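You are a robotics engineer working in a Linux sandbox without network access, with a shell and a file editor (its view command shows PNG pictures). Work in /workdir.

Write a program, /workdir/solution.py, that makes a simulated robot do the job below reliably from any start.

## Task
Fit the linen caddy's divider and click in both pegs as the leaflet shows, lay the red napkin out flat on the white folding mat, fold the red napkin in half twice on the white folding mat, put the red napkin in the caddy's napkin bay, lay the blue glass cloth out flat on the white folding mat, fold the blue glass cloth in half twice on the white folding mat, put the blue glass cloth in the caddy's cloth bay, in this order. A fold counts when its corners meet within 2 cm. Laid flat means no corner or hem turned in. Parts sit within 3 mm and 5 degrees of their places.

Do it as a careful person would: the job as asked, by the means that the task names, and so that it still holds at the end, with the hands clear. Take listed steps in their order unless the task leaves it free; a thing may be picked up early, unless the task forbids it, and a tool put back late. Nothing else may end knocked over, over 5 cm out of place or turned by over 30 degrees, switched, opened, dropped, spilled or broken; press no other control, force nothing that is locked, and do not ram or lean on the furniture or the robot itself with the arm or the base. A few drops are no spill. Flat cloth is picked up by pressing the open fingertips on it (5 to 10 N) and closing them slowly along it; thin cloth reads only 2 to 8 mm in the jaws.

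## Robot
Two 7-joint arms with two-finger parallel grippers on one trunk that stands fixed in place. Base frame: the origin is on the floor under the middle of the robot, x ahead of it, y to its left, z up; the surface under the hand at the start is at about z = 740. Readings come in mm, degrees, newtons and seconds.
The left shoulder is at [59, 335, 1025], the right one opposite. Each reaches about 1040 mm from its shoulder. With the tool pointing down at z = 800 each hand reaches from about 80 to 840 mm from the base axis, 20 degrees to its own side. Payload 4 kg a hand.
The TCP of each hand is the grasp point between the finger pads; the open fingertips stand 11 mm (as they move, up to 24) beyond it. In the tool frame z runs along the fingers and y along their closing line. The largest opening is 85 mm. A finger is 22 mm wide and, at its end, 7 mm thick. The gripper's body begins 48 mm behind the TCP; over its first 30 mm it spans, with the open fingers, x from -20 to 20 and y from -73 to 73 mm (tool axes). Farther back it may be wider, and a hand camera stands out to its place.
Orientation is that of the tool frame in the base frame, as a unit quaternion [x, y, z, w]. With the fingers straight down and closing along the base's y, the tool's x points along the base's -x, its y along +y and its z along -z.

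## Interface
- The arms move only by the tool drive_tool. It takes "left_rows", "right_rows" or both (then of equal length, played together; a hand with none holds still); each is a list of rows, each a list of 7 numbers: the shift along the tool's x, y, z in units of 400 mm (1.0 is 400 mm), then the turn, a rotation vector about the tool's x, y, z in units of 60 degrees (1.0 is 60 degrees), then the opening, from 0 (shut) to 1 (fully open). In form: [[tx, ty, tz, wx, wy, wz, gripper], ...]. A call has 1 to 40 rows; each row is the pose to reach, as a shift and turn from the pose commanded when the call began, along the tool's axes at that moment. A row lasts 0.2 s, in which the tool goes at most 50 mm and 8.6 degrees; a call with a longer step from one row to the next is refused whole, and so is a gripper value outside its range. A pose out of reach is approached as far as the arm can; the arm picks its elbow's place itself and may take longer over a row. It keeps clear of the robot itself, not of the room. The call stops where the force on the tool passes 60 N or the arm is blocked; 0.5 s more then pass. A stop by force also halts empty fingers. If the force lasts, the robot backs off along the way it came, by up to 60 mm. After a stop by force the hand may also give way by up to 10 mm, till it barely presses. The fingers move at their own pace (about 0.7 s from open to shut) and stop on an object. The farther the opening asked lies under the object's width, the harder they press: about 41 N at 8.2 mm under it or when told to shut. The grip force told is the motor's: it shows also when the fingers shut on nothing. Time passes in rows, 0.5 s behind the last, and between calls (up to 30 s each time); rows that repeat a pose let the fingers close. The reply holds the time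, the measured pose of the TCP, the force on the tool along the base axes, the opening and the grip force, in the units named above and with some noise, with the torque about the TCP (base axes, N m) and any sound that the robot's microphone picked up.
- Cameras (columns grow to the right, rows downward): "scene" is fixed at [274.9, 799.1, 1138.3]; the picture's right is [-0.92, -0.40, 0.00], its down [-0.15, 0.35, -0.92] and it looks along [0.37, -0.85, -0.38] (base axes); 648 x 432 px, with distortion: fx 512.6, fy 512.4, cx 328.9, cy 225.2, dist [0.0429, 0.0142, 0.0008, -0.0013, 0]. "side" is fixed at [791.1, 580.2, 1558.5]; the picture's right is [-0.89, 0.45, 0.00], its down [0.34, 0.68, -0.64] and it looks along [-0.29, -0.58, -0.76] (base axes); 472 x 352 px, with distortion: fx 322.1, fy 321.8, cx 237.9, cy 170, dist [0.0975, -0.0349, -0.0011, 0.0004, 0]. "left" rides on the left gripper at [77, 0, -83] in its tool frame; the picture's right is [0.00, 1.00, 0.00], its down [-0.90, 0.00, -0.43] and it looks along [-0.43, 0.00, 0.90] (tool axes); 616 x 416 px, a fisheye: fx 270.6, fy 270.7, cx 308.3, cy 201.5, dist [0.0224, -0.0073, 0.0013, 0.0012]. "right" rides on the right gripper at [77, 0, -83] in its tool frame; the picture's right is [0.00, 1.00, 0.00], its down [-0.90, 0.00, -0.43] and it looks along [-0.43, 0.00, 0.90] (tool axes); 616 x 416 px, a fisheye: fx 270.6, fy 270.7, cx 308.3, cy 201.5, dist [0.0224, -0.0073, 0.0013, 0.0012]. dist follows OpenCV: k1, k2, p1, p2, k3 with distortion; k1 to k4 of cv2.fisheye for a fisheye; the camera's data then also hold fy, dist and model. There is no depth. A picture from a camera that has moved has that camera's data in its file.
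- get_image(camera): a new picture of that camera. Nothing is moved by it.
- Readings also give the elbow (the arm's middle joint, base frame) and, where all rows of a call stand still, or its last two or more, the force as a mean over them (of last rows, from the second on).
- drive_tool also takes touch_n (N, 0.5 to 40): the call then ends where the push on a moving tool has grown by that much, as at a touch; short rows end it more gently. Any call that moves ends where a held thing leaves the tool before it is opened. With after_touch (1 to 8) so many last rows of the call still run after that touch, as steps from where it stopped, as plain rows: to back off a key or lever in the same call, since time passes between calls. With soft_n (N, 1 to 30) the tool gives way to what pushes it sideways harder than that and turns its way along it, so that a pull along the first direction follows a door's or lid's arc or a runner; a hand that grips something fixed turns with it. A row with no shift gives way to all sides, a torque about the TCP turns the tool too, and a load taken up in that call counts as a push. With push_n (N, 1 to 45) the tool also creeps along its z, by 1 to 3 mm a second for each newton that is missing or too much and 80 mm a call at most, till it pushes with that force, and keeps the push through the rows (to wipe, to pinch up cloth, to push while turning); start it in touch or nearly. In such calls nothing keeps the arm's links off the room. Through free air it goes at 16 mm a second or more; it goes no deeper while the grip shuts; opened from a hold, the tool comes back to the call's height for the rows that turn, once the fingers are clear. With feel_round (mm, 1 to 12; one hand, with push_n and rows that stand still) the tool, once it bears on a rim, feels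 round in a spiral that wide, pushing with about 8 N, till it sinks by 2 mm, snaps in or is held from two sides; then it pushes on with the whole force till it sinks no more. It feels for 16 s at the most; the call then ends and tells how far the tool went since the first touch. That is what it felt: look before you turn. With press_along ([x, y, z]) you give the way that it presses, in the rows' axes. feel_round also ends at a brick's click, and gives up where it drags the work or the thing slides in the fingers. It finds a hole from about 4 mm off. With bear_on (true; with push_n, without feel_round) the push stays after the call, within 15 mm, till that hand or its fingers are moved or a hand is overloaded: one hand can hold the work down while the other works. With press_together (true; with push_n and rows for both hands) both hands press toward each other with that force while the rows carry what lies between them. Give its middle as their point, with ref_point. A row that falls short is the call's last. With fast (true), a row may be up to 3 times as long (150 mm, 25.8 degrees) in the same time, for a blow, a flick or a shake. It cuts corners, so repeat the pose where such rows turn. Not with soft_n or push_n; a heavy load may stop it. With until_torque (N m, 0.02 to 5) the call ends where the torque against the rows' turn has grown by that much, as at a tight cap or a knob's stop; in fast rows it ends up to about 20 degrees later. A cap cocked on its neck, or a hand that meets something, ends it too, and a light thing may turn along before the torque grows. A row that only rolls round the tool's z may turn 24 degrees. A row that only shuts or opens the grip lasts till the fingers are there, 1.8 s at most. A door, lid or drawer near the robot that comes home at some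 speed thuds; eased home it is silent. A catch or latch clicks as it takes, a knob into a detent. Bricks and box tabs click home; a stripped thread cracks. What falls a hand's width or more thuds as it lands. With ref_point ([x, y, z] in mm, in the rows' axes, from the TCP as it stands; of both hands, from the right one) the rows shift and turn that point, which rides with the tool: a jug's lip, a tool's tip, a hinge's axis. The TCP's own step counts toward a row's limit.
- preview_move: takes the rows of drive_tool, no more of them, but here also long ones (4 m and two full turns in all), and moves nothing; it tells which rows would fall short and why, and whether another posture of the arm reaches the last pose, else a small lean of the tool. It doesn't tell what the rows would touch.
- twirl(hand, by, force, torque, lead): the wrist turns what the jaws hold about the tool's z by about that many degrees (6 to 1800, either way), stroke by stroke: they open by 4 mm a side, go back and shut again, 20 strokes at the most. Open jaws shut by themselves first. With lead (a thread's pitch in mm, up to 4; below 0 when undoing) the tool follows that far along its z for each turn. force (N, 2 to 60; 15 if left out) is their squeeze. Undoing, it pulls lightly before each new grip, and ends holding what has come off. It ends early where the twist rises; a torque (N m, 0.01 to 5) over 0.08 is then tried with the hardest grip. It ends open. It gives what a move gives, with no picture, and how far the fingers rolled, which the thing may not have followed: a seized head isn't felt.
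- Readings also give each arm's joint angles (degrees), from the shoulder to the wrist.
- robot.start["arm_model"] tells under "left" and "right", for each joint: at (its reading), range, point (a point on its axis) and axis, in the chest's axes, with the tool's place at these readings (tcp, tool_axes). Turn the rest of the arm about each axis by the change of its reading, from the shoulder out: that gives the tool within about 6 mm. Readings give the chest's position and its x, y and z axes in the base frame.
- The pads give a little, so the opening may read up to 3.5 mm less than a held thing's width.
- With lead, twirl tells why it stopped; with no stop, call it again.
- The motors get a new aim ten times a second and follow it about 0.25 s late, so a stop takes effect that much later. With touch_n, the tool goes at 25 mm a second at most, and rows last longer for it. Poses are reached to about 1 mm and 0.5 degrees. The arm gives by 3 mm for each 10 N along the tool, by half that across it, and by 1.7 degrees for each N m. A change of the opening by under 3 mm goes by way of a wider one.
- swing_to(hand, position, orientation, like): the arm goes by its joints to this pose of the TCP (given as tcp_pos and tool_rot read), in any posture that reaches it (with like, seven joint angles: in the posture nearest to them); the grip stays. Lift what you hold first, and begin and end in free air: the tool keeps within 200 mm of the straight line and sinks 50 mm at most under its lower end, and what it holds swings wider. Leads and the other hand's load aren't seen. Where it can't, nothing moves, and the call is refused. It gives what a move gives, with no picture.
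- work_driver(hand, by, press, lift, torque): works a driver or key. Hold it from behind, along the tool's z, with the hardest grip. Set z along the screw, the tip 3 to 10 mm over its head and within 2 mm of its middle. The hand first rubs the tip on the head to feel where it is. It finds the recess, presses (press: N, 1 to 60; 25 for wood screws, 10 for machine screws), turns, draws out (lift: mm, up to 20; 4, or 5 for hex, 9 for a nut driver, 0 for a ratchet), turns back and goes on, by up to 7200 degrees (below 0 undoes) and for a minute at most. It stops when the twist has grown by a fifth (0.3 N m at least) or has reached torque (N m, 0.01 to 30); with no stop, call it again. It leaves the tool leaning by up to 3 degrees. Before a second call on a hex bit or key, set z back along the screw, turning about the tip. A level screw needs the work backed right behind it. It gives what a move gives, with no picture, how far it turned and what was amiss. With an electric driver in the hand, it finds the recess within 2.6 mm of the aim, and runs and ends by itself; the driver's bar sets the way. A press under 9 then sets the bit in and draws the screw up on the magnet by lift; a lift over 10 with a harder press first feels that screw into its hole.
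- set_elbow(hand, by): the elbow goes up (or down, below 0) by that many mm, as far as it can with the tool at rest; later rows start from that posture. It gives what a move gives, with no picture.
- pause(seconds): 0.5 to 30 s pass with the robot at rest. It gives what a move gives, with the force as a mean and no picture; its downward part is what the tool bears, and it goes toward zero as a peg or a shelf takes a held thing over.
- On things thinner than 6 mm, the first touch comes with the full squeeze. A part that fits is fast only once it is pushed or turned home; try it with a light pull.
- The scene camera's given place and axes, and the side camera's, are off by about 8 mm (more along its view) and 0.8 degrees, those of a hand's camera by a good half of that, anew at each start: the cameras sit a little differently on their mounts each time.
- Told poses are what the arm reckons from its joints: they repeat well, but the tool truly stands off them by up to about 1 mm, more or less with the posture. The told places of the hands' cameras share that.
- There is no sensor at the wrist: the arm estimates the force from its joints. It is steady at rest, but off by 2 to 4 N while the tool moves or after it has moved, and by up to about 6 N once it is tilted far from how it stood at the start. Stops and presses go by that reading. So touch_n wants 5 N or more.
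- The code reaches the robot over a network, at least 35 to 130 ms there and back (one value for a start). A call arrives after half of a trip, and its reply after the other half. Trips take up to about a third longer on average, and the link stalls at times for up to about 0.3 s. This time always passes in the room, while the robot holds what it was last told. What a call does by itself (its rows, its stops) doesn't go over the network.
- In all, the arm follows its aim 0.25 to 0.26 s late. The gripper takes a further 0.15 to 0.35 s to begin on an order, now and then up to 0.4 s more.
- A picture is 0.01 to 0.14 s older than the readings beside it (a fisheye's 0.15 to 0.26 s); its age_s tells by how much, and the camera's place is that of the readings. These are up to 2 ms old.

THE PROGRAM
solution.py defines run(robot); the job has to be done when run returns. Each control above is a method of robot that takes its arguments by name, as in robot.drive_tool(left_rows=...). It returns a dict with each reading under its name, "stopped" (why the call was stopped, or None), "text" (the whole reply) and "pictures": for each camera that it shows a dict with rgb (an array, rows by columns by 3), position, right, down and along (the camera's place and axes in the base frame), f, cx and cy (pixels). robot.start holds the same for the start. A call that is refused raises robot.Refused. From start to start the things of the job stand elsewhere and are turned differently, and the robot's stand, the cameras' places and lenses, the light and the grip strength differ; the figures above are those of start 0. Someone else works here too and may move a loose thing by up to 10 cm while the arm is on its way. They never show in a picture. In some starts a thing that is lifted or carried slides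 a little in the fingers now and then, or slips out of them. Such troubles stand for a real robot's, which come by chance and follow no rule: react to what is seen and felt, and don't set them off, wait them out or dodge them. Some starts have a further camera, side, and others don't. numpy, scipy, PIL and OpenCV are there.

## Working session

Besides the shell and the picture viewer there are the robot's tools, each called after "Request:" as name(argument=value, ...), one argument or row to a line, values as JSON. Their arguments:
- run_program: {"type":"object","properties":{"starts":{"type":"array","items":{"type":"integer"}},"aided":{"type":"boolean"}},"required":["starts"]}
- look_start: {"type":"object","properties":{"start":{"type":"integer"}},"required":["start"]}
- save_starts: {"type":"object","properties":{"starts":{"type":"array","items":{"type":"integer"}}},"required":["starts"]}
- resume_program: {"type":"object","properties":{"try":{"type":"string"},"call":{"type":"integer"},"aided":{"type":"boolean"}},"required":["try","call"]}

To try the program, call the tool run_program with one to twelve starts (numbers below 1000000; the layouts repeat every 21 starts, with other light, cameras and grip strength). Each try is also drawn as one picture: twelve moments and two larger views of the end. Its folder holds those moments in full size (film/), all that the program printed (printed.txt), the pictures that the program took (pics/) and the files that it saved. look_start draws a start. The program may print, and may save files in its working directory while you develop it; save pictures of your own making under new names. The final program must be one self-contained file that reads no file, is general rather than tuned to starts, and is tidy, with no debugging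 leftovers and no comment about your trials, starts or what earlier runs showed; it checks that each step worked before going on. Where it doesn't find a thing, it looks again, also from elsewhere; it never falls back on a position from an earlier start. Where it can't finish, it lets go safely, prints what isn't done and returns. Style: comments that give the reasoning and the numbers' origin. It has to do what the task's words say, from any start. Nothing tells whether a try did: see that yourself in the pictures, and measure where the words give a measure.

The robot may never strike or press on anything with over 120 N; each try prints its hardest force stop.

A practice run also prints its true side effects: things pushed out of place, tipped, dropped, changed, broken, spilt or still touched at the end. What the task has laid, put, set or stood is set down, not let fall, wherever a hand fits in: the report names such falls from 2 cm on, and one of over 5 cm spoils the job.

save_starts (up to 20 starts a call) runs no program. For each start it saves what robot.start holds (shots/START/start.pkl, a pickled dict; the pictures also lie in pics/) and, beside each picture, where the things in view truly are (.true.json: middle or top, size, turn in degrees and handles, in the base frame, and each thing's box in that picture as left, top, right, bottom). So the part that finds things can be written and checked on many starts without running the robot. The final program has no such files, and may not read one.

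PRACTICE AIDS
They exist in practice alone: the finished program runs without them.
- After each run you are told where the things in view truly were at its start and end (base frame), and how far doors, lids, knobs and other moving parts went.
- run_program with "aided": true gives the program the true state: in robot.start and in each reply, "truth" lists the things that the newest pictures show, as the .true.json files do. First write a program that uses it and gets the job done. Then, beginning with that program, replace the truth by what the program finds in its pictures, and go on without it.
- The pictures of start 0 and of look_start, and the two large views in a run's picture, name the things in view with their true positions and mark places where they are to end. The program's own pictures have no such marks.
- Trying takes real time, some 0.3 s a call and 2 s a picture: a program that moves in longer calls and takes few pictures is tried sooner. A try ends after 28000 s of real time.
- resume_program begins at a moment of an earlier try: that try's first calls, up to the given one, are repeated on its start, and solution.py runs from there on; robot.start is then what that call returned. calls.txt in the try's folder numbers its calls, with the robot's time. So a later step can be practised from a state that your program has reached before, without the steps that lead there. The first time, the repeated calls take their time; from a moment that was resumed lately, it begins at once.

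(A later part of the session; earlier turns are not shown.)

```bash
cd /workdir; cat src/30_eyes.py src/40_find.py src/50_bench.py
```

```text
# ---------------------------------------------------------------- pictures

TABLE = 740.0  # height of the work surface, as the robot's description gives it


def camera_axes(cam):
    return np.array([cam['right'], cam['down'], cam['along']], float).T


def remounted(cam, error):
    """A picture's camera after a shift (mm) and a turn (degrees) in its own axes."""
    axes = camera_axes(cam)
    turned = axes @ Rotation.from_rotvec(np.radians(error[3:])).as_matrix()
    return dict(cam, position=cam['position'] + axes @ error[:3],
                right=turned[:, 0], down=turned[:, 1], along=turned[:, 2])


def free_pixels(cam, place, axes, opening):
    """The pixels of a hand's picture that lie inside the lens circle and show no gripper."""
    rows, columns = np.indices(cam['rgb'].shape[:2])
    free = (np.hypot(columns - cam['cx'], rows - cam['cy']) < 1.08 * cam['f']).astype(np.uint8)
    # Cross-sections (half width, inner y, outer y, z) of a finger and of the body, 2 mm too large.
    gap, tip = opening / 2, 26 - 13 * (opening / Robot.FULL) ** 3
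    pad = [(13, gap - 2, gap + 10, tip), (14, gap - 2, gap + 12, tip - 40)]
    links = [(19, gap - 4, gap + 24, tip - 40), (20, 0, 48 + gap / 2, -62)]
    body = [(39, 0, 48, -62), (42, 0, 76, -85)]
    for side in (1, -1):
        for part in (pad, links, body):
            ends = np.array([[(x, side * y, z) for x in (-half, half) for y in np.linspace(inner, outer, 5)]
                             for half, inner, outer, z in part])
            points = np.concatenate([ends[0] + (ends[1] - ends[0]) * s for s in np.linspace(0, 1, 5)])
            cv2.fillConvexPoly(free, cv2.convexHull(project(cam, points @ axes.T + place).astype(np.int32)), 0)
    return free


class TopView:
    """A picture redrawn as seen from straight above, true to scale on the level z."""

    def __init__(self, cam, centre, half, z, scale=1.0):
        self.cam, self.scale, self.z = cam, scale, z
        self.origin = np.array(centre[:2], float) - half
        steps = np.arange(0, 2 * half, scale)
        self.grid = np.stack(np.meshgrid(self.origin[0] + steps, self.origin[1] + steps, [z], indexing='ij'), -1)[:, :, 0]
        pixels = project(cam, self.grid).astype(np.float32)
        self.rgb = cv2.remap(cam['rgb'], pixels, None, cv2.INTER_LINEAR)
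        self.seen = cv2.remap(cam['free'], pixels, None, cv2.INTER_NEAREST) > 0

    def points(self, cells):
        """Base-frame points of cells given as OpenCV gives them (column, row)."""
        flat = self.origin + np.asarray(cells, float)[..., ::-1] * self.scale
        return np.concatenate([flat, np.full_like(flat[..., :1], self.z)], -1)

    def sample(self, values, points):
        cells = (np.asarray(points, float)[..., :2] - self.origin) / self.scale
        return ndimage.map_coordinates(values.astype(np.float32), np.moveaxis(cells, -1, 0), order=1, mode='nearest')


def mount_error(pictures, centre):
    """How a hand camera sits off its told place, from pictures of one scene out of several poses.

    The rays to a feature from two poses must meet."""
    sift, found = cv2.SIFT_create(contrastThreshold=0.012), []
    for cam in pictures:
        view = TopView(cam, centre, 450, TABLE + 10, 1.2)
        marks, looks = sift.detectAndCompute(cv2.cvtColor(view.rgb, cv2.COLOR_RGB2GRAY),
                                             ndimage.binary_erosion(view.seen, iterations=8).astype(np.uint8))
        if len(marks) > 1:
            found.append((cam, view.points([mark.pt for mark in marks]), looks))
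    pairs = []
    for (one, here, looks), (other, there, others) in itertools.combinations(found, 2):
        # Things on the table are under 60 mm high, so a true match is never far off in the top view.
        nearby = (np.linalg.norm(here[:, None] - there, axis=2) < 45).astype(np.uint8)
        matches = [m[0] for m in cv2.BFMatcher().knnMatch(looks, others, k=2, mask=nearby)
                   if len(m) == 2 and m[0].distance < min(0.75 * m[1].distance, 250)]
        if matches:
            pairs.append((one, project(one, here[[m.queryIdx for m in matches]]),
                          other, project(other, there[[m.trainIdx for m in matches]])))

    def misses(error):
        """By how many pixels each pair of rays fails to meet."""
        out = [np.zeros(0)]
        for one, here, other, there in pairs:
            one, other = remounted(one, error), remounted(other, error)
            a, b, base = rays(one, here), rays(other, there), unit(other['position'] - one['position'])
            out.append(one['f'] * np.cross(a, b) @ base / np.sqrt((np.cross(base, a) ** 2 + np.cross(base, b) ** 2).sum(1)))
        return np.concatenate(out)

    usual = np.array([4, 4, 7, 0.4, 0.4, 0.4])  # the description's figures for a hand camera
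    error = np.zeros(6)
    for limit in (10, 4, 2, 1.2):
        good = np.abs(misses(error)) < limit
        error = optimize.least_squares(lambda e: np.r_[misses(e)[good] / 0.4, e / usual], error, loss='soft_l1').x
    return error


def shaded(cam, tint):
    """Add maps that run from 0 to 1 for the colours of the job; they are NaN where nothing is seen.

    They rest on colour ratios, which shadows leave alone. Against the mat's white, log(r/g) and
    log(b/g) are about (0.17, -0.25) for wood, (0.8, 0) for the red things and (-0.4, 0.4) for the
    blue ones; the divider is neutral and half as bright as the mat."""
    rgb = cv2.GaussianBlur(cam['rgb'].astype(np.float32), (0, 0), 0.7) / tint + 6
    r, b = np.log(rgb[..., 0] / rgb[..., 1]), np.log(rgb[..., 2] / rgb[..., 1])
    light = rgb.max(2)
    neutral = np.clip(1.3 - np.hypot(r, b) / 0.2, 0, 1)
    sample = (cam['free'] > 0) & (neutral > 0.8) & (cam['rgb'].max(2) < 245)
    light /= max(np.percentile(light[sample], 80) if sample.any() else 0, np.median(light[cam['free'] > 0]))
    maps = {'red': (r + np.minimum(b, 0)) / 0.45, 'blue': np.minimum(2 * b, b - r) / 0.45, 'light': light / 2,
            'white': np.minimum(neutral, (light - 0.3) / 0.25),
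            'grey': np.minimum(neutral, np.minimum((0.75 - light) / 0.2, (light - 0.1) / 0.1))}
    return dict(cam, **{name: np.where(cam['free'] > 0, np.clip(values, 0, 1), np.nan).astype(np.float32)
                        for name, values in maps.items()})


def shown(cam, name, points):
    """One of the maps of shaded() at points of the base frame."""
    return ndimage.map_coordinates(cam[name], np.moveaxis(project(cam, points)[..., ::-1], -1, 0), order=1, cval=np.nan)


class Eyes:
    """The hand cameras, corrected for how they sit on their mounts and for their colour casts."""

    def __init__(self, bot):
        self.bot = bot
        self.error = {h: np.zeros(6) for h in HANDS}
        self.tint = {h: np.ones(3, np.float32) for h in HANDS}
        self.album = {h: [self.noted(h, bot.state['pictures'][h])] if h in bot.state['pictures'] else [] for h in HANDS}

    def noted(self, hand, cam):
        cam = {key: np.array(value) if isinstance(value, list) else value for key, value in cam.items()}
        return dict(cam, hand=hand, gripper=(self.bot.place(hand), self.bot.axes(hand), self.bot.opening(hand)))

    def masked(self, cam):
        return dict(cam, free=free_pixels(remounted(cam, self.error[cam['hand']]), *cam['gripper']))

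    def corrected(self, cam):
        return shaded(remounted(self.masked(cam), self.error[cam['hand']]), self.tint[cam['hand']])

    def learn_mount(self, hand, centre):
        self.error[hand] = mount_error([self.masked(cam) for cam in self.album[hand]], centre)
        print('mount', hand, self.error[hand].round(2))  #DEV

    def learn_tint(self, hand, mat):
        """The mat is white, so its colour in the pictures is the camera's cast."""
        points = mat + grid(np.arange(-120, 121, 12), np.arange(-120, 121, 12), 0)
        colours = []
        for cam in map(self.corrected, self.album[hand]):
            columns, rows = project(cam, points[shown(cam, 'white', points) > 0.3]).astype(int).T
            colours.append(cam['rgb'][rows, columns])
        colours = np.concatenate(colours)
        if len(colours) > 50:
            tint = np.median(colours / colours.mean(1, keepdims=True), 0)
            self.tint[hand] = tint.astype(np.float32)

    def look(self, hand, learn=None):
        """A new picture. With `learn` (the place looked at) it also serves to refine the mount."""
        cam = self.noted(hand, self.bot.picture(hand))
        if learn is not None and len(self.album[hand]) < 8:
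            self.album[hand].append(cam)
            self.learn_mount(hand, learn)
        return self.corrected(cam)

    def view(self, hand, target, height, yaws=None, back=0.0, learn=False):
        """Go where the target can be seen, and look. Two rows of rest outlast the picture's age."""
        self.bot.travel({hand: self.bot.viewing(hand, target, height, yaws, back)}, rest=2)
        return self.look(hand, target if learn else None)


# ---------------------------------------------------------------- finding rigid things
# A pose is (x, y, z, yaw, pitch, roll). All sizes were measured on the things themselves.

MAT_TOP = TABLE + 2
MAT_HALF = np.array([172.0, 175.0])
CADDY_FLOOR, CADDY_RIM = TABLE + 4, TABLE + 40
SOCKET_ALONG, SOCKET_ASIDE = 100.0, 110.7  # from the middle of the divider's slot
BAY_ALONG = 98.0
HOLDER_TOP = TABLE + 14
DIVIDER_OUTLINE = [(-94, -25), (94, -25), (94, 11), (30, 25), (-30, 25), (-94, 11)]
PEG_CIRCLES = np.array([(14, 11), (9, 11), (-6, 9), (-14, 4)], float)  # height and radius: cap, body, stem
PEG_LYING = 82.0  # on the rims of its cap and body a peg lies 8 degrees off level


def pose_axes(poses):
    return Rotation.from_euler('ZYX', np.asarray(poses)[..., 3:], degrees=True).as_matrix()


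def slab(outline, thickness, spacing):
    """A flat shape in its x-z plane, as a function from eye points to its silhouette and outward ways."""
    corners = np.insert(np.array(outline, float), 1, 0, axis=1)
    edges = np.roll(corners, -1, 0) - corners
    counts = np.ceil(np.linalg.norm(edges, axis=1) / spacing).astype(int)
    points = np.concatenate([c + e * (np.arange(n)[:, None] + 0.5) / n for c, e, n in zip(corners, edges, counts)])
    along = np.repeat(unit(edges), counts, 0)
    normal = np.array([0.0, 1.0, 0.0])

    def silhouette(eyes):
        outward = unit(np.cross(along, eyes[:, None] - points)) * -np.sign(eyes[:, None, 1:2])
        return points + np.sign(outward[..., 1:2]) * normal * thickness / 2, outward
    return silhouette


def peg_silhouette(eyes):
    """Like a slab's function: the peg's outermost point for each of 20 ways across the line of sight."""
    side = unit(np.cross(eyes, UP + 1e-6))[:, None]
    angles = (np.arange(20)[:, None] + 0.5) * np.pi / 10
    outward = np.cos(angles) * side + np.sin(angles) * np.cross(unit(eyes)[:, None], side)
    level = outward * [1, 1, 0]
    circle = PEG_CIRCLES[(np.stack([outward[..., 2], np.linalg.norm(level, axis=2)], -1) @ PEG_CIRCLES.T).argmax(2)]
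    return circle[..., :1] * UP + circle[..., 1:] * unit(level), outward


MAT_SHAPE = slab(MAT_HALF * [(-1, -1), (1, -1), (1, 1), (-1, 1)], 0, 30)
DIVIDER_SHAPE = slab(DIVIDER_OUTLINE, 4, 12)


def contrast(shape, pictures, colour, poses, gap):
    """For each pose, how much more of a colour lies `gap` mm inside the silhouette than outside it."""
    poses = np.atleast_2d(poses)
    axes, steps = pose_axes(poses), []
    for cam in pictures:
        points, outward = shape(np.einsum('hij,hi->hj', axes, cam['position'] - poses[:, :3]))
        inner, outer = (shown(cam, colour, poses[:, None, :3] + (points + s * outward) @ axes.transpose(0, 2, 1))
                        for s in (-gap, gap))
        steps.append(inner - outer)
    steps = np.concatenate(steps, 1)
    # A silhouette that is mostly hidden or out of view must not pass as a good one.
    return np.nansum(steps, 1) / np.maximum(np.isfinite(steps).sum(1), 0.7 * steps.shape[1] / len(pictures) ** 0.5)


def fitted(shape, pictures, colour, seeds, spread, keep=1):
    """The pose of best contrast and that contrast, by an ever narrower random search from the best seeds."""
    seeds, rng, fits = np.array(seeds, float), np.random.default_rng(0), []
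    scores = np.concatenate([contrast(shape, pictures, colour, part, 6)
                             for part in np.array_split(seeds, len(seeds) // 4000 + 1)])
    for pose in seeds[np.argsort(-scores)[:keep]]:
        width = np.array(spread, float)
        for gap in np.geomspace(6, 1.5, 12):
            trials = pose + width * rng.standard_normal((160, 6))
            best = trials[np.argsort(-contrast(shape, pictures, colour, trials, gap))[:16]]
            pose, width = best.mean(0), 0.65 * best.std(0) + 0.35 * width
        fits.append((pose, contrast(shape, pictures, colour, pose, 2.5)[0]))
    return max(fits, key=lambda fit: fit[1])


def find_mat(pictures):
    seeds = grid(np.arange(300, 760, 10), np.arange(-350, 200, 10), MAT_TOP, np.arange(-24, 25, 6), 0, 90)
    pose, score = fitted(MAT_SHAPE, pictures, 'white', seeds, (6, 6, 0, 3, 0, 0), keep=3)
    print('mat', pose.round(1), round(score, 2))  #DEV
    return pose if score > 0.3 else None


def spots(cam, colour, centre, half, z, radius, hollow):
    """Places where a round patch of a colour (`hollow`: one with a dark hole) shows on a level, best first."""
    places = TopView(cam, centre, half, z, 1.0).grid
    values, light = np.nan_to_num(shown(cam, colour, places)), np.nan_to_num(shown(cam, 'light', places))

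    def ring(image, inner, outer):
        distance = np.hypot(*np.indices((51, 51)) - 25)
        weights = (np.clip(outer - distance + 0.5, 0, 1) - np.clip(inner - distance + 0.5, 0, 1) * (inner > 0)).astype(np.float32)
        return cv2.filter2D(image, -1, weights / weights.sum())
    if hollow:
        score = ring(values, radius + 2, radius + 5) ** 2 * (1 - ring(light, 0, radius) / (ring(light, radius, radius + 4) + 0.01))
    else:
        score = ring(values, 0, radius) - ring(values, radius + 8, radius + 14)
    found = []
    for row, column in np.argwhere((score == ndimage.maximum_filter(score, 21)) & (score > 0.2))[:200]:
        weights = np.clip(score - 0.8 * score[row, column], 0, None)[max(row - 5, 0):row + 6, max(column - 5, 0):column + 6]
        near = places[max(row - 5, 0):row + 6, max(column - 5, 0):column + 6]
        found.append((float(score[row, column]), np.tensordot(weights / weights.sum(), near, 2)))
    return sorted(found, key=lambda spot: -spot[0])[:12]


class Caddy:
    """The caddy's frame, from its red and blue socket. x runs from red to blue, y toward the sockets."""

    def __init__(self, red, blue):
        self.x = unit(at(blue - red, 0))
        self.y = np.cross(UP, self.x)
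        self.middle = at((red + blue) / 2 - SOCKET_ASIDE * self.y, CADDY_FLOOR)

    def socket(self, colour):
        return at(self.middle + SOCKET_ASIDE * self.y + self.x * SOCKET_ALONG * (1 if colour == 'blue' else -1), CADDY_RIM)

    def bay(self, colour):
        """Napkins go beside the red socket and cloths beside the blue one, as the floor's lettering says."""
        return self.middle + self.x * BAY_ALONG * (1 if colour == 'blue' else -1)

    def local(self, points):
        return (np.asarray(points) - self.middle) @ np.array([self.x, self.y, UP]).T

    def obstacles(self):
        corners = [self.middle + 194.5 * a * self.x + 97.5 * b * self.y for a, b in ((-1, -1), (1, -1), (1, 1), (-1, 1))]
        return [(corners[k - 1], corners[k], 2, CADDY_RIM) for k in range(4)] + [
            (self.middle - 94 * self.y, self.middle + 94 * self.y, 3, CADDY_FLOOR + 50)] + [
            (self.socket(colour), self.socket(colour), 15, CADDY_RIM + 20) for colour in ('red', 'blue')]


def find_caddy(pictures, centre, half, pegged=()):
    """The best red and blue pair at the sockets' spacing. Open sockets show a hole, pegged ones a cap."""
    pairs = []
    for cam in pictures:
        found = [spots(cam, colour, centre, half, *((CADDY_RIM + 12, 11, False) if colour in pegged else (CADDY_RIM, 4.5, True)))
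                 for colour in ('red', 'blue')]
        for (one, red), (other, blue) in itertools.product(*found):
            miss = abs(np.linalg.norm((blue - red)[:2]) - 2 * SOCKET_ALONG)
            if miss < (12 if pegged else 6):
                pairs.append((min(one, other) - miss / 50, red, blue))
    if not pairs:
        return None
    score, red, blue = max(pairs, key=lambda pair: pair[0])
    print('sockets', round(score, 2), red.round(1), blue.round(1), len(pairs))  #DEV
    return Caddy(red, blue)


def find_divider(pictures, centre, half):
    """The divider standing on its holder, somewhere around a point."""
    steps = np.arange(-half, half + 1, 7)
    seeds = grid(centre[0] + steps, centre[1] + steps, HOLDER_TOP + 25, np.arange(58, 123, 8), 0, 0)
    pose, score = fitted(DIVIDER_SHAPE, pictures, 'grey', seeds, (5, 5, 0, 4, 0, 0), keep=4)
    print('divider', pose.round(1), round(score, 2))  #DEV
    return pose if score > 0.3 else None


def fit_peg(pictures, colour, point, floor=MAT_TOP - 1):
    """A peg near a point: on its stem, on its cap or on its side. Standing wins a near tie."""
    rise = 3.0 if len(pictures) > 1 else 0.0
    fits = [fitted(peg_silhouette, pictures, colour, grid(point[0] + np.arange(-12, 13, 4), point[1] + np.arange(-12, 13, 4),
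                                                          floor + height, yaws, pitch, 0), (3, 3, rise, swing, 0, 0), keep)
            for height, pitch, yaws, swing, keep in ((14, 0, 0, 0, 1), (14, 180, 0, 0, 1),
                                                     (9.7, PEG_LYING, np.arange(0, 360, 30), 15, 3))]
    print('  peg', colour, [(f[0][:5].round().tolist(), round(f[1], 2)) for f in fits])  #DEV
    return max(fits, key=lambda fit: fit[1] + 0.03 * (fit[0][4] == 0))


def find_peg(pictures, colour, centre, half, caddy):
    """The loose peg of a colour. Print, sockets and cloth don't keep a peg's silhouette from all sides."""
    def crowded(place):
        around = place + np.array([radius * heading(a) for radius in (30, 40) for a in range(0, 360, 15)])
        return np.median([np.mean(shown(cam, colour, around) > 0.5) for cam in pictures
                          if shown(cam, colour, place[None])[0] > 0.5] or [1]) > 0.15

    places = []
    for _, place in sorted((spot for cam in pictures for spot in spots(cam, colour, centre, half, TABLE + 17, 9, False)),
                           key=lambda spot: -spot[0]):
        if all(np.linalg.norm((place - other)[:2]) > 22 for other in places + [caddy.socket(colour)]) and not crowded(place):
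            places.append(place)
    fits = [fit_peg(pictures, colour, place) for place in places[:4]]
    pose, score = max(fits, key=lambda fit: fit[1], default=(None, 0))
    return pose if score > 0.45 else None


# ---------------------------------------------------------------- the workplace

class Bench:
    """The robot, its cameras and what is known of the table."""

    def __init__(self, robot):
        self.bot = Robot(robot)
        self.eyes = Eyes(self.bot)
        self.mat = None  # the middle of its top
        self.mat_axes = None
        self.caddy = None
        self.pegged = []  # the colours of the pegs that are in
        self.holder = []  # as obstacles
        self.overview = []

    def survey(self):
        """Look over the table from three sides with each hand: it shows the things and calibrates the cameras."""
        bot, eyes = self.bot, self.eyes
        posts = {'left': np.array([480.0, 200, 1010]), 'right': np.array([480.0, -230, 1010])}
        for hand in HANDS:
            # The arms may start wound up; a swing brings each into the elbow-up posture.
            if not bot.swing(hand, posts[hand], tool(0, 15)):
                bot.travel({hand: (posts[hand], tool(0, 15), None)})
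        bot.go({h: [(None, None, 0)] for h in HANDS}, rest=3)
        bot.empty = {h: bot.opening(h) for h in HANDS}
        print('empty', bot.empty)  #DEV
        for yaw, lean in ((80, 40), (-80, 40), (0, 15)):
            bot.go({h: [(posts[h], tool(yaw, lean), bot.FULL)] for h in HANDS}, rest=2)
            for hand in HANDS:
                eyes.album[hand].append(eyes.noted(hand, bot.picture(hand)))
        for hand in HANDS:
            eyes.learn_mount(hand, posts[hand])
        taken = eyes.album['left'][-3:] + eyes.album['right'][-3:]
        mat = find_mat([eyes.corrected(cam) for cam in taken[1:4] + taken[5:]])
        if mat is None:
            raise Setback('the mat is not to be seen')
        self.mat, self.mat_axes = mat[:3], turn(UP, mat[3])
        for hand in HANDS:
            eyes.learn_tint(hand, self.mat)
        self.overview = [eyes.corrected(cam) for cam in taken]
        self.caddy = find_caddy(self.overview, self.mat + [0, 200, 0], 450)
        if self.caddy is None:
            self.search_caddy()

    def alone(self, hand):
        """Park the other hand."""
        other = HANDS[hand == 'left']
        if np.linalg.norm(self.bot.place(other) - self.bot.parked(other)[0]) > 20:
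            self.bot.travel({other: self.bot.parked(other)})

    def search_caddy(self):
        self.alone('left')
        for along, aside in ((0, 380), (200, 380), (-120, 380), (0, 200)):
            target = self.mat + [along, aside, 0]
            self.caddy = find_caddy([self.eyes.view('left', target, 330)], target, 350, self.pegged)
            if self.caddy:
                return
        raise Setback("the caddy's sockets are not to be seen")

    def measure_caddy(self):
        """Look straight down on the sockets. Returns the picture."""
        for _ in range(2):
            target = (self.caddy.socket('red') + self.caddy.socket('blue')) / 2
            cam = self.eyes.view('left', target, 220, yaws=bearing(self.caddy.x) + np.array([90, -90]), learn=True)
            found = find_caddy([cam], target, 250, self.pegged)
            if found:
                self.caddy = found
                return cam
            self.search_caddy()
        raise Setback("the caddy's sockets are not to be seen")

    def obstacles(self):
        return self.caddy.obstacles() + self.holder

    def on_mat(self, x, y, z=MAT_TOP):
        return at(self.mat + self.mat_axes @ [x, y, 0], z)

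    def floor(self, point):
        """The height of what a thing at this place lies on."""
        if np.all(np.abs(self.caddy.local(point)[:2]) < [194, 97]):
            return CADDY_FLOOR
        return MAT_TOP if np.all(np.abs((point - self.mat) @ self.mat_axes)[:2] < MAT_HALF) else TABLE
```

```bash
cd /workdir; cat src/60_parts.py src/70_outline.py
```

```text
# ---------------------------------------------------------------- divider

def locate_divider(bench):
    """The divider's pose from close by."""
    eyes = bench.eyes
    rough = find_divider(bench.overview, bench.on_mat(230, 0), 160)
    if rough is None:
        raise Setback('the divider is not to be seen')
    cam = eyes.view('right', rough[:3], 190, yaws=[rough[3] - 90], back=120, learn=True)
    pose = find_divider([cam], rough, 110)
    if pose is None:
        raise Setback('the divider is not where it was')
    return pose


def take_divider(bench, pose):
    """Grip the standing divider by the middle of its arch. Returns its pose in the tool frame."""
    bot, arm, caddy = bench.bot, bench.bot.arm['right'], bench.caddy

    def hand_at(middle, yaw, lean, pitch=0):
        # The fingers reach 20 mm down the plate, whose top is 25 mm above its middle.
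        axes = turn(heading(yaw), -pitch) @ tool(yaw, lean)
        return middle + 5 * UP - TIP * axes[:, 2], axes

    def merit(lean, pitch):
        seat = caddy.middle + 25 * UP
        slack = min(arm.slack(*hand_at(middle + rise * UP, yaw, lean, p)) for rise in (0, 55)
                    for middle, yaw, p in ((pose[:3], pose[3], pitch), (seat, bearing(caddy.y), 0)))
        return min(slack, 5) - 0.02 * abs(lean - 15) - 0.6 * pitch

    # Leaning along the plate is free. Pitching rocks the holder, so it is only for a far-off divider.
    lean, pitch = max(itertools.product(range(0, 46, 5), range(13)), key=lambda option: merit(*option))
    print('divider lean', lean, 'pitch', pitch)  #DEV
    place, axes = hand_at(pose[:3], pose[3], lean, pitch)
    bot.travel({'right': (place + 45 * UP, axes, 30)}, rest=2)
    found, score = fitted(DIVIDER_SHAPE, [bench.eyes.look('right')], 'grey', [pose], (3, 0, 0, 1, 0, 0))
    print('hover', found.round(1), round(score, 2))  #DEV
    if score < 0.25:
        raise Setback('the divider is not where it was')
    bot.go({'right': [(place, axes, 30)] * 2 + [(place, axes, 0)]}, step=25, rest=3)
    if not 2 < bot.opening('right') < 7:
        raise Setback('the fingers missed the divider')
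    bot.move('right', place + 30 * UP, step=12)
    upright = hand_at(pose[:3], pose[3], lean)
    return upright[1].T @ (pose[:3] - upright[0]), upright[1].T @ pose_axes(pose)


def insert_divider(bench, hand, offset, turned):
    """Lower the held divider into the slot; `offset` and `turned` are its pose in the tool frame."""
    bot = bench.bot

    def hand_at(height):
        caddy = bench.caddy
        axes = np.array([caddy.y, -caddy.x, UP]).T @ turned.T
        return caddy.middle + (25 + height) * UP - axes @ offset, axes

    # The rim is 36 mm over the floor; 18 mm more clear it even if the plate has turned in the fingers.
    place, axes = hand_at(54)
    bot.go({hand: [(at(bot.place(hand), place[2]), None, None), (place, axes, None)]}, step=35, rest=2)
    seen = find_caddy([bench.eyes.look(hand, learn=bench.caddy.middle)], bench.caddy.middle, 300)
    if seen:
        # This hand's own view is the better one across the slot, the view from above along it.
        shift = bench.caddy.local(seen.middle)
        print('slot shift', shift.round(1))  #DEV
        if abs(shift[1]) < 6:
            seen.middle -= 0.7 * shift[1] * seen.y
        bench.caddy = seen
    bot.move(hand, *hand_at(42), step=20, rest=1)
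    seat = hand_at(0)[0]
    for _ in range(3):
        bot.move(hand, at(bot.place(hand), seat[2] - 4), step=5, touch_n=10)
        print('divider down to', (bot.place(hand) - seat).round(1))  #DEV
        if bot.place(hand)[2] < seat[2] + 4:
            break
        bot.push(hand, 12, feel_round=4)
        print('divider felt to', (bot.place(hand) - seat).round(1), bot.state['stopped'])  #DEV
        if bot.place(hand)[2] < seat[2] + 4:
            break
    bot.move(hand, opening=25, rest=1)
    bot.move(hand, bot.place(hand) + 50 * UP)


def fit_divider(bench):
    bench.alone('left')
    bench.measure_caddy()
    bench.alone('right')
    pose = locate_divider(bench)
    along, behind = heading(pose[3]), heading(pose[3] - 90)
    bench.holder = [(pose[:3] - 17 * behind - 75 * along, pose[:3] - 17 * behind + 75 * along, 35, HOLDER_TOP),
                    (pose[:3] - 78 * along, pose[:3] + 78 * along, 12, HOLDER_TOP + 14)]
    insert_divider(bench, 'right', *take_divider(bench, pose))


# ---------------------------------------------------------------- pegs

PEG_SEAT = CADDY_RIM + 17.5  # height of the middle of a seated peg's cap


def peg_grip(bench, pose, socket, obstacles):
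    """The hand, its pose on the peg's cap, and its axes at the socket with the peg upright."""
    axis = pose_axes(pose)[:, 2]
    cap, floor = pose[:3] + 11.5 * axis, bench.floor(pose[:3])
    # The fingers close across the peg's axis, so a turn about the closing line stands it up.
    ways = [(yaw, 0) for yaw in range(0, 360, 15)] if pose[4] == 0 else [
        (bearing(-axis), pose[4]), (bearing(axis), -pose[4])]
    options = []
    for hand, arm in bench.bot.arm.items():
        def merit(place, yaw, lean):
            aside = abs(wrap(yaw - bearing(arm.outward(place))))
            slack = min(arm.slack(place + rise * UP, tool(yaw, lean)) for rise in (0, 55))
            return min(slack, 20) - 0.03 * aside - 0.05 * abs(lean - 15) - 0.3 * max(0, -lean - 30, lean - 40)

        ends = {}
        for (yaw, tilt), lean in itertools.product(ways, range(-45, 56, 5)):
            axes, last = tool(yaw, lean), lean - tilt
            if not -45 <= last <= 55:
                continue
            # The cap sits 10 mm up the pads, unless that would put a finger's corner into the table.
            tips = cap + 10.5 * axes[:, 2]
            place = at(tips, max(tips[2], floor + 2 + 11 * abs(axes[2, 0]))) - TIP * axes[:, 2]
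            if last not in ends:
                ends[last] = max((merit(at(socket, PEG_SEAT) - 13 * tool(y, last)[:, 2], y, last), y) for y in range(0, 360, 20))
            score = merit(place, yaw, lean) + ends[last][0]
            options.append((score, hand, place, axes, tool(ends[last][1], last)))
    options.sort(key=lambda option: -option[0])
    return max(options[:150], key=lambda o: o[0] + 3 * min(clearance(o[2], o[3], 38, obstacles), 6))[1:]


def locate_peg(bench, colour):
    """The peg's pose from close by, and the hand that looked."""
    centre = bench.on_mat(100, 50)
    pose = find_peg(bench.overview, colour, centre, 450, bench.caddy)
    searches = [('right', 200, -100), ('left', 250, 120), ('right', -50, -100), ('left', 30, 330)]
    while True:
        if pose is not None:
            hand = peg_grip(bench, pose, bench.caddy.socket(colour), [])[0]
            bench.alone(hand)
            way = bearing(bench.bot.arm[hand].outward(pose[:3]))
            pictures = [bench.eyes.view(hand, pose[:3], 190, yaws=way + side * np.array([35, 20, 50, 80]), back=70) for side in (1, -1)]
            pose = find_peg(pictures, colour, pose, 130, bench.caddy)
            if pose is not None:
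                return pose
        if not searches:
            raise Setback('the %s peg is not to be seen' % colour)
        hand, x, y = searches.pop(0)
        bench.alone(hand)
        pose = find_peg([bench.eyes.view(hand, bench.on_mat(x, y), 300)], colour, bench.on_mat(x, y), 300, bench.caddy)


def press_peg(bench, hand, cap):
    """Press a peg home and square with the shut fingertips. Returns the height of its top."""
    bot = bench.bot
    place, axes = bot.arm[hand].easy(at(cap, PEG_SEAT + 2.5), yaw_and_lean(bot.axes(hand))[0], TIP)
    # Of leaning fingertips only the lower edge touches.
    edge = TIP * axes[:, 2] - np.clip(axes[2, 0] / 0.1, -1, 1) * 11 * axes[:, 0]
    place = at(cap, PEG_SEAT + 2.5) - edge
    bot.go({hand: [(bot.place(hand) + 35 * UP, None, None), (place + 25 * UP, axes, 0), (place + 12 * UP, axes, 0)]}, rest=2)
    bot.move(hand, place - 8 * UP, step=4, touch_n=18)
    height = (bot.place(hand) + edge)[2]
    bot.move(hand, place + 30 * UP)
    return height


def fit_peg_home(bench, colour):
    bot = bench.bot
    bench.alone('left')
    bench.measure_caddy()
    pose = locate_peg(bench, colour)
    print('PEG', colour, pose.round(1))  #DEV
    socket = bench.caddy.socket(colour)
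    hand, place, axes, last = peg_grip(bench, pose, socket, bench.obstacles())
    print(hand, 'pick', yaw_and_lean(axes), 'end', yaw_and_lean(last))  #DEV
    bench.alone(hand)
    offset = axes.T @ (pose[:3] + 11.5 * pose_axes(pose)[:, 2] - place)
    bot.travel({hand: (place + 45 * UP, axes, 38)})
    bot.go({hand: [(place, axes, 38)] * 2 + [(place, axes, 0)]}, step=25, rest=3)
    if not 16 < bot.opening(hand) < 25:
        raise Setback('the fingers missed the %s peg' % colour)
    seat = at(socket, PEG_SEAT) - last @ offset
    # 45 mm over its seat the stem clears the divider and the other peg.
    bot.go({hand: [(at(place, seat[2] + 45), None, None), (seat + 45 * UP, last, None), (seat + 12 * UP, last, None)]},
           step=35, rest=2)
    probe(bench, colour, 'above')  #DEV
    reply = bot.push(hand, 20, feel_round=5)
    print('peg', (bot.place(hand) - seat).round(1), reply.get('heard'), reply['stopped'])  #DEV
    cap = bot.place(hand) + bot.axes(hand) @ offset
    bot.move(hand, opening=38, rest=1)
    probe(bench, colour, 'released')  #DEV
    print('pressed', press_peg(bench, hand, cap), bot.state.get('heard'))  #DEV
    probe(bench, colour, 'pressed')  #DEV
    bench.pegged.append(colour)


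# ---------------------------------------------------------------- seeing cloth

CLOTH_SIDES = {'red': np.array([290.0, 290.0]), 'blue': np.array([263.0, 303.0])}  # measured lying flat

Vertex = collections.namedtuple('Vertex', 'index point inward angle')


class Outline:
    """A cloth's outline from above: points 2 mm apart, counter-clockwise."""

    def __init__(self, rim, whole):
        self.whole = whole
        flat = rim[:, :2].astype(np.float32)
        if cv2.contourArea(flat, oriented=True) < 0:
            rim = rim[::-1]
        run = np.r_[0, np.cumsum(length(np.diff(rim, axis=0, append=rim[:1])))]
        self.rim = np.stack([np.interp(np.arange(0, run[-1], 2), run[:-1], values, period=run[-1]) for values in rim.T], -1)
        self.area = cv2.contourArea(flat)
        box = cv2.boxPoints(cv2.minAreaRect(flat))
        self.box = np.insert(box if cv2.contourArea(box, oriented=True) > 0 else box[::-1], 2, rim[0, 2], axis=1).astype(float)
        self.middle = self.box.mean(0)

    def vertices(self):
        """The convex bends of the outline, judged over 24 mm each way."""
        before, after = (np.roll(self.rim, shift, 0) - self.rim for shift in (12, -12))
        angles = np.where(np.cross(after, before)[:, 2] > 0, angle(before, after), 180)
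        return [Vertex(k, self.rim[k], unit(unit(before[k]) + unit(after[k])), angles[k])
                for k in np.flatnonzero((angles == ndimage.minimum_filter1d(angles, 21, mode='wrap')) & (angles < 150))]

    def stretch(self, first, last):
        return np.roll(self.rim, -first, 0)[:(last - first) % len(self.rim) + 1]

    def waviness(self, first, last):
        """How far the outline between two of its points strays from the straight line."""
        part = self.stretch(first, last)
        return length(np.cross(part - part[0], unit(part[-1] - part[0]))).max()

    def corners(self):
        """The four corners of a flat cloth, and how far short of each it ends.

        A corner is where its two hems would meet. Hems bow by 10 mm, so each is followed only near
        the corner, yet beyond the 25 mm that a pinched tip spoils."""
        def meeting(one, other):
            lines = []
            for part in (one, other):
                dx, dy, x, y = cv2.fitLine(part[:, :2].astype(np.float32), cv2.DIST_HUBER, 2, 0.01, 0.01).ravel()
                lines.append((dy, -dx, dx * y - dy * x))
            meet = np.cross(*lines)
            return at(meet / (meet[2] + 1e-9), self.box[0, 2])

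        found = []
        for corner in self.box:
            rim = np.roll(self.rim, -int(length(self.rim - corner).argmin()), 0)
            point = meeting(rim[14:48], rim[-48:-14])
            found.append(point if length(point - corner) < 45 and angle(rim[40] - rim[14], rim[-40] - rim[-14]) < 115 else corner)
        return np.array(found), np.array([length(self.rim - corner).min() for corner in found])

    def nearest(self, point):
        return int(length(self.rim - point).argmin())


def outline_in(cam, colour, centre, allowed, z=MAT_TOP + 2):
    """The largest patch of a colour where `allowed` holds, or None if it is too small for a cloth."""
    view = TopView(cam, centre, 330, z)
    patch = ((np.nan_to_num(shown(cam, colour, view.grid)) > 0.5) & allowed(view.grid)).astype(np.uint8)
    # The glass cloth's white stripes are 6 mm wide.
    patch = cv2.morphologyEx(patch, cv2.MORPH_CLOSE, cv2.getStructuringElement(cv2.MORPH_ELLIPSE, (13, 13)))
    patch = cv2.morphologyEx(patch, cv2.MORPH_OPEN, np.ones((3, 3)))
    rim = max(cv2.findContours(patch, cv2.RETR_EXTERNAL, cv2.CHAIN_APPROX_NONE)[0], key=cv2.contourArea, default=None)
    if rim is None or cv2.contourArea(rim) < 4000:
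        return None
    columns, rows = rim[:, 0].T
    whole = ndimage.binary_erosion(view.seen, iterations=4)[rows, columns].all()
    return Outline(ndimage.gaussian_filter1d(view.points(rim[:, 0]), 1.5, axis=0, mode='wrap'), whole)


def see_cloth(bench, colour, around):
    """The cloth's outline from straight above. It is sought around a point first, then all over the table."""
    bot = bench.bot

    def on_table(points):
        # The floor tiles, which are red too, show beyond the table's edge, 25 mm before the mat.
        x, y, _ = np.moveaxis((points - bench.mat) @ bench.mat_axes, -1, 0)
        for p in MASKS: x = np.where(length((points - p)[..., :2]) < 22, 999, x)  #DEV
        return (x > -MAT_HALF[0] - 22) & (x < 330) & (bench.caddy.local(points)[..., 1] < 95)

    for target in [around] + [bench.on_mat(x, y) for x, y in ((0, -350), (0, 0), (30, 290), (50, -620))]:
        for height in (420, 470, 500):
            hand = 'right' if target[1] < 130 else 'left'
            other = HANDS[hand == 'left']
            bot.travel({hand: bot.viewing(hand, target, height), other: bot.parked(other)}, rest=2)
            cam = bench.eyes.look(hand)
            outline = outline_in(cam, colour, target, on_table)
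            sketch(bench, colour, cam, outline, target)  #DEV
            if outline is None:
                break
            if outline.whole and length((outline.middle - target)[:2]) < 130:
                return outline
            target = outline.middle
        else:
            return outline
    raise Setback('the %s cloth is not to be seen' % colour)
```

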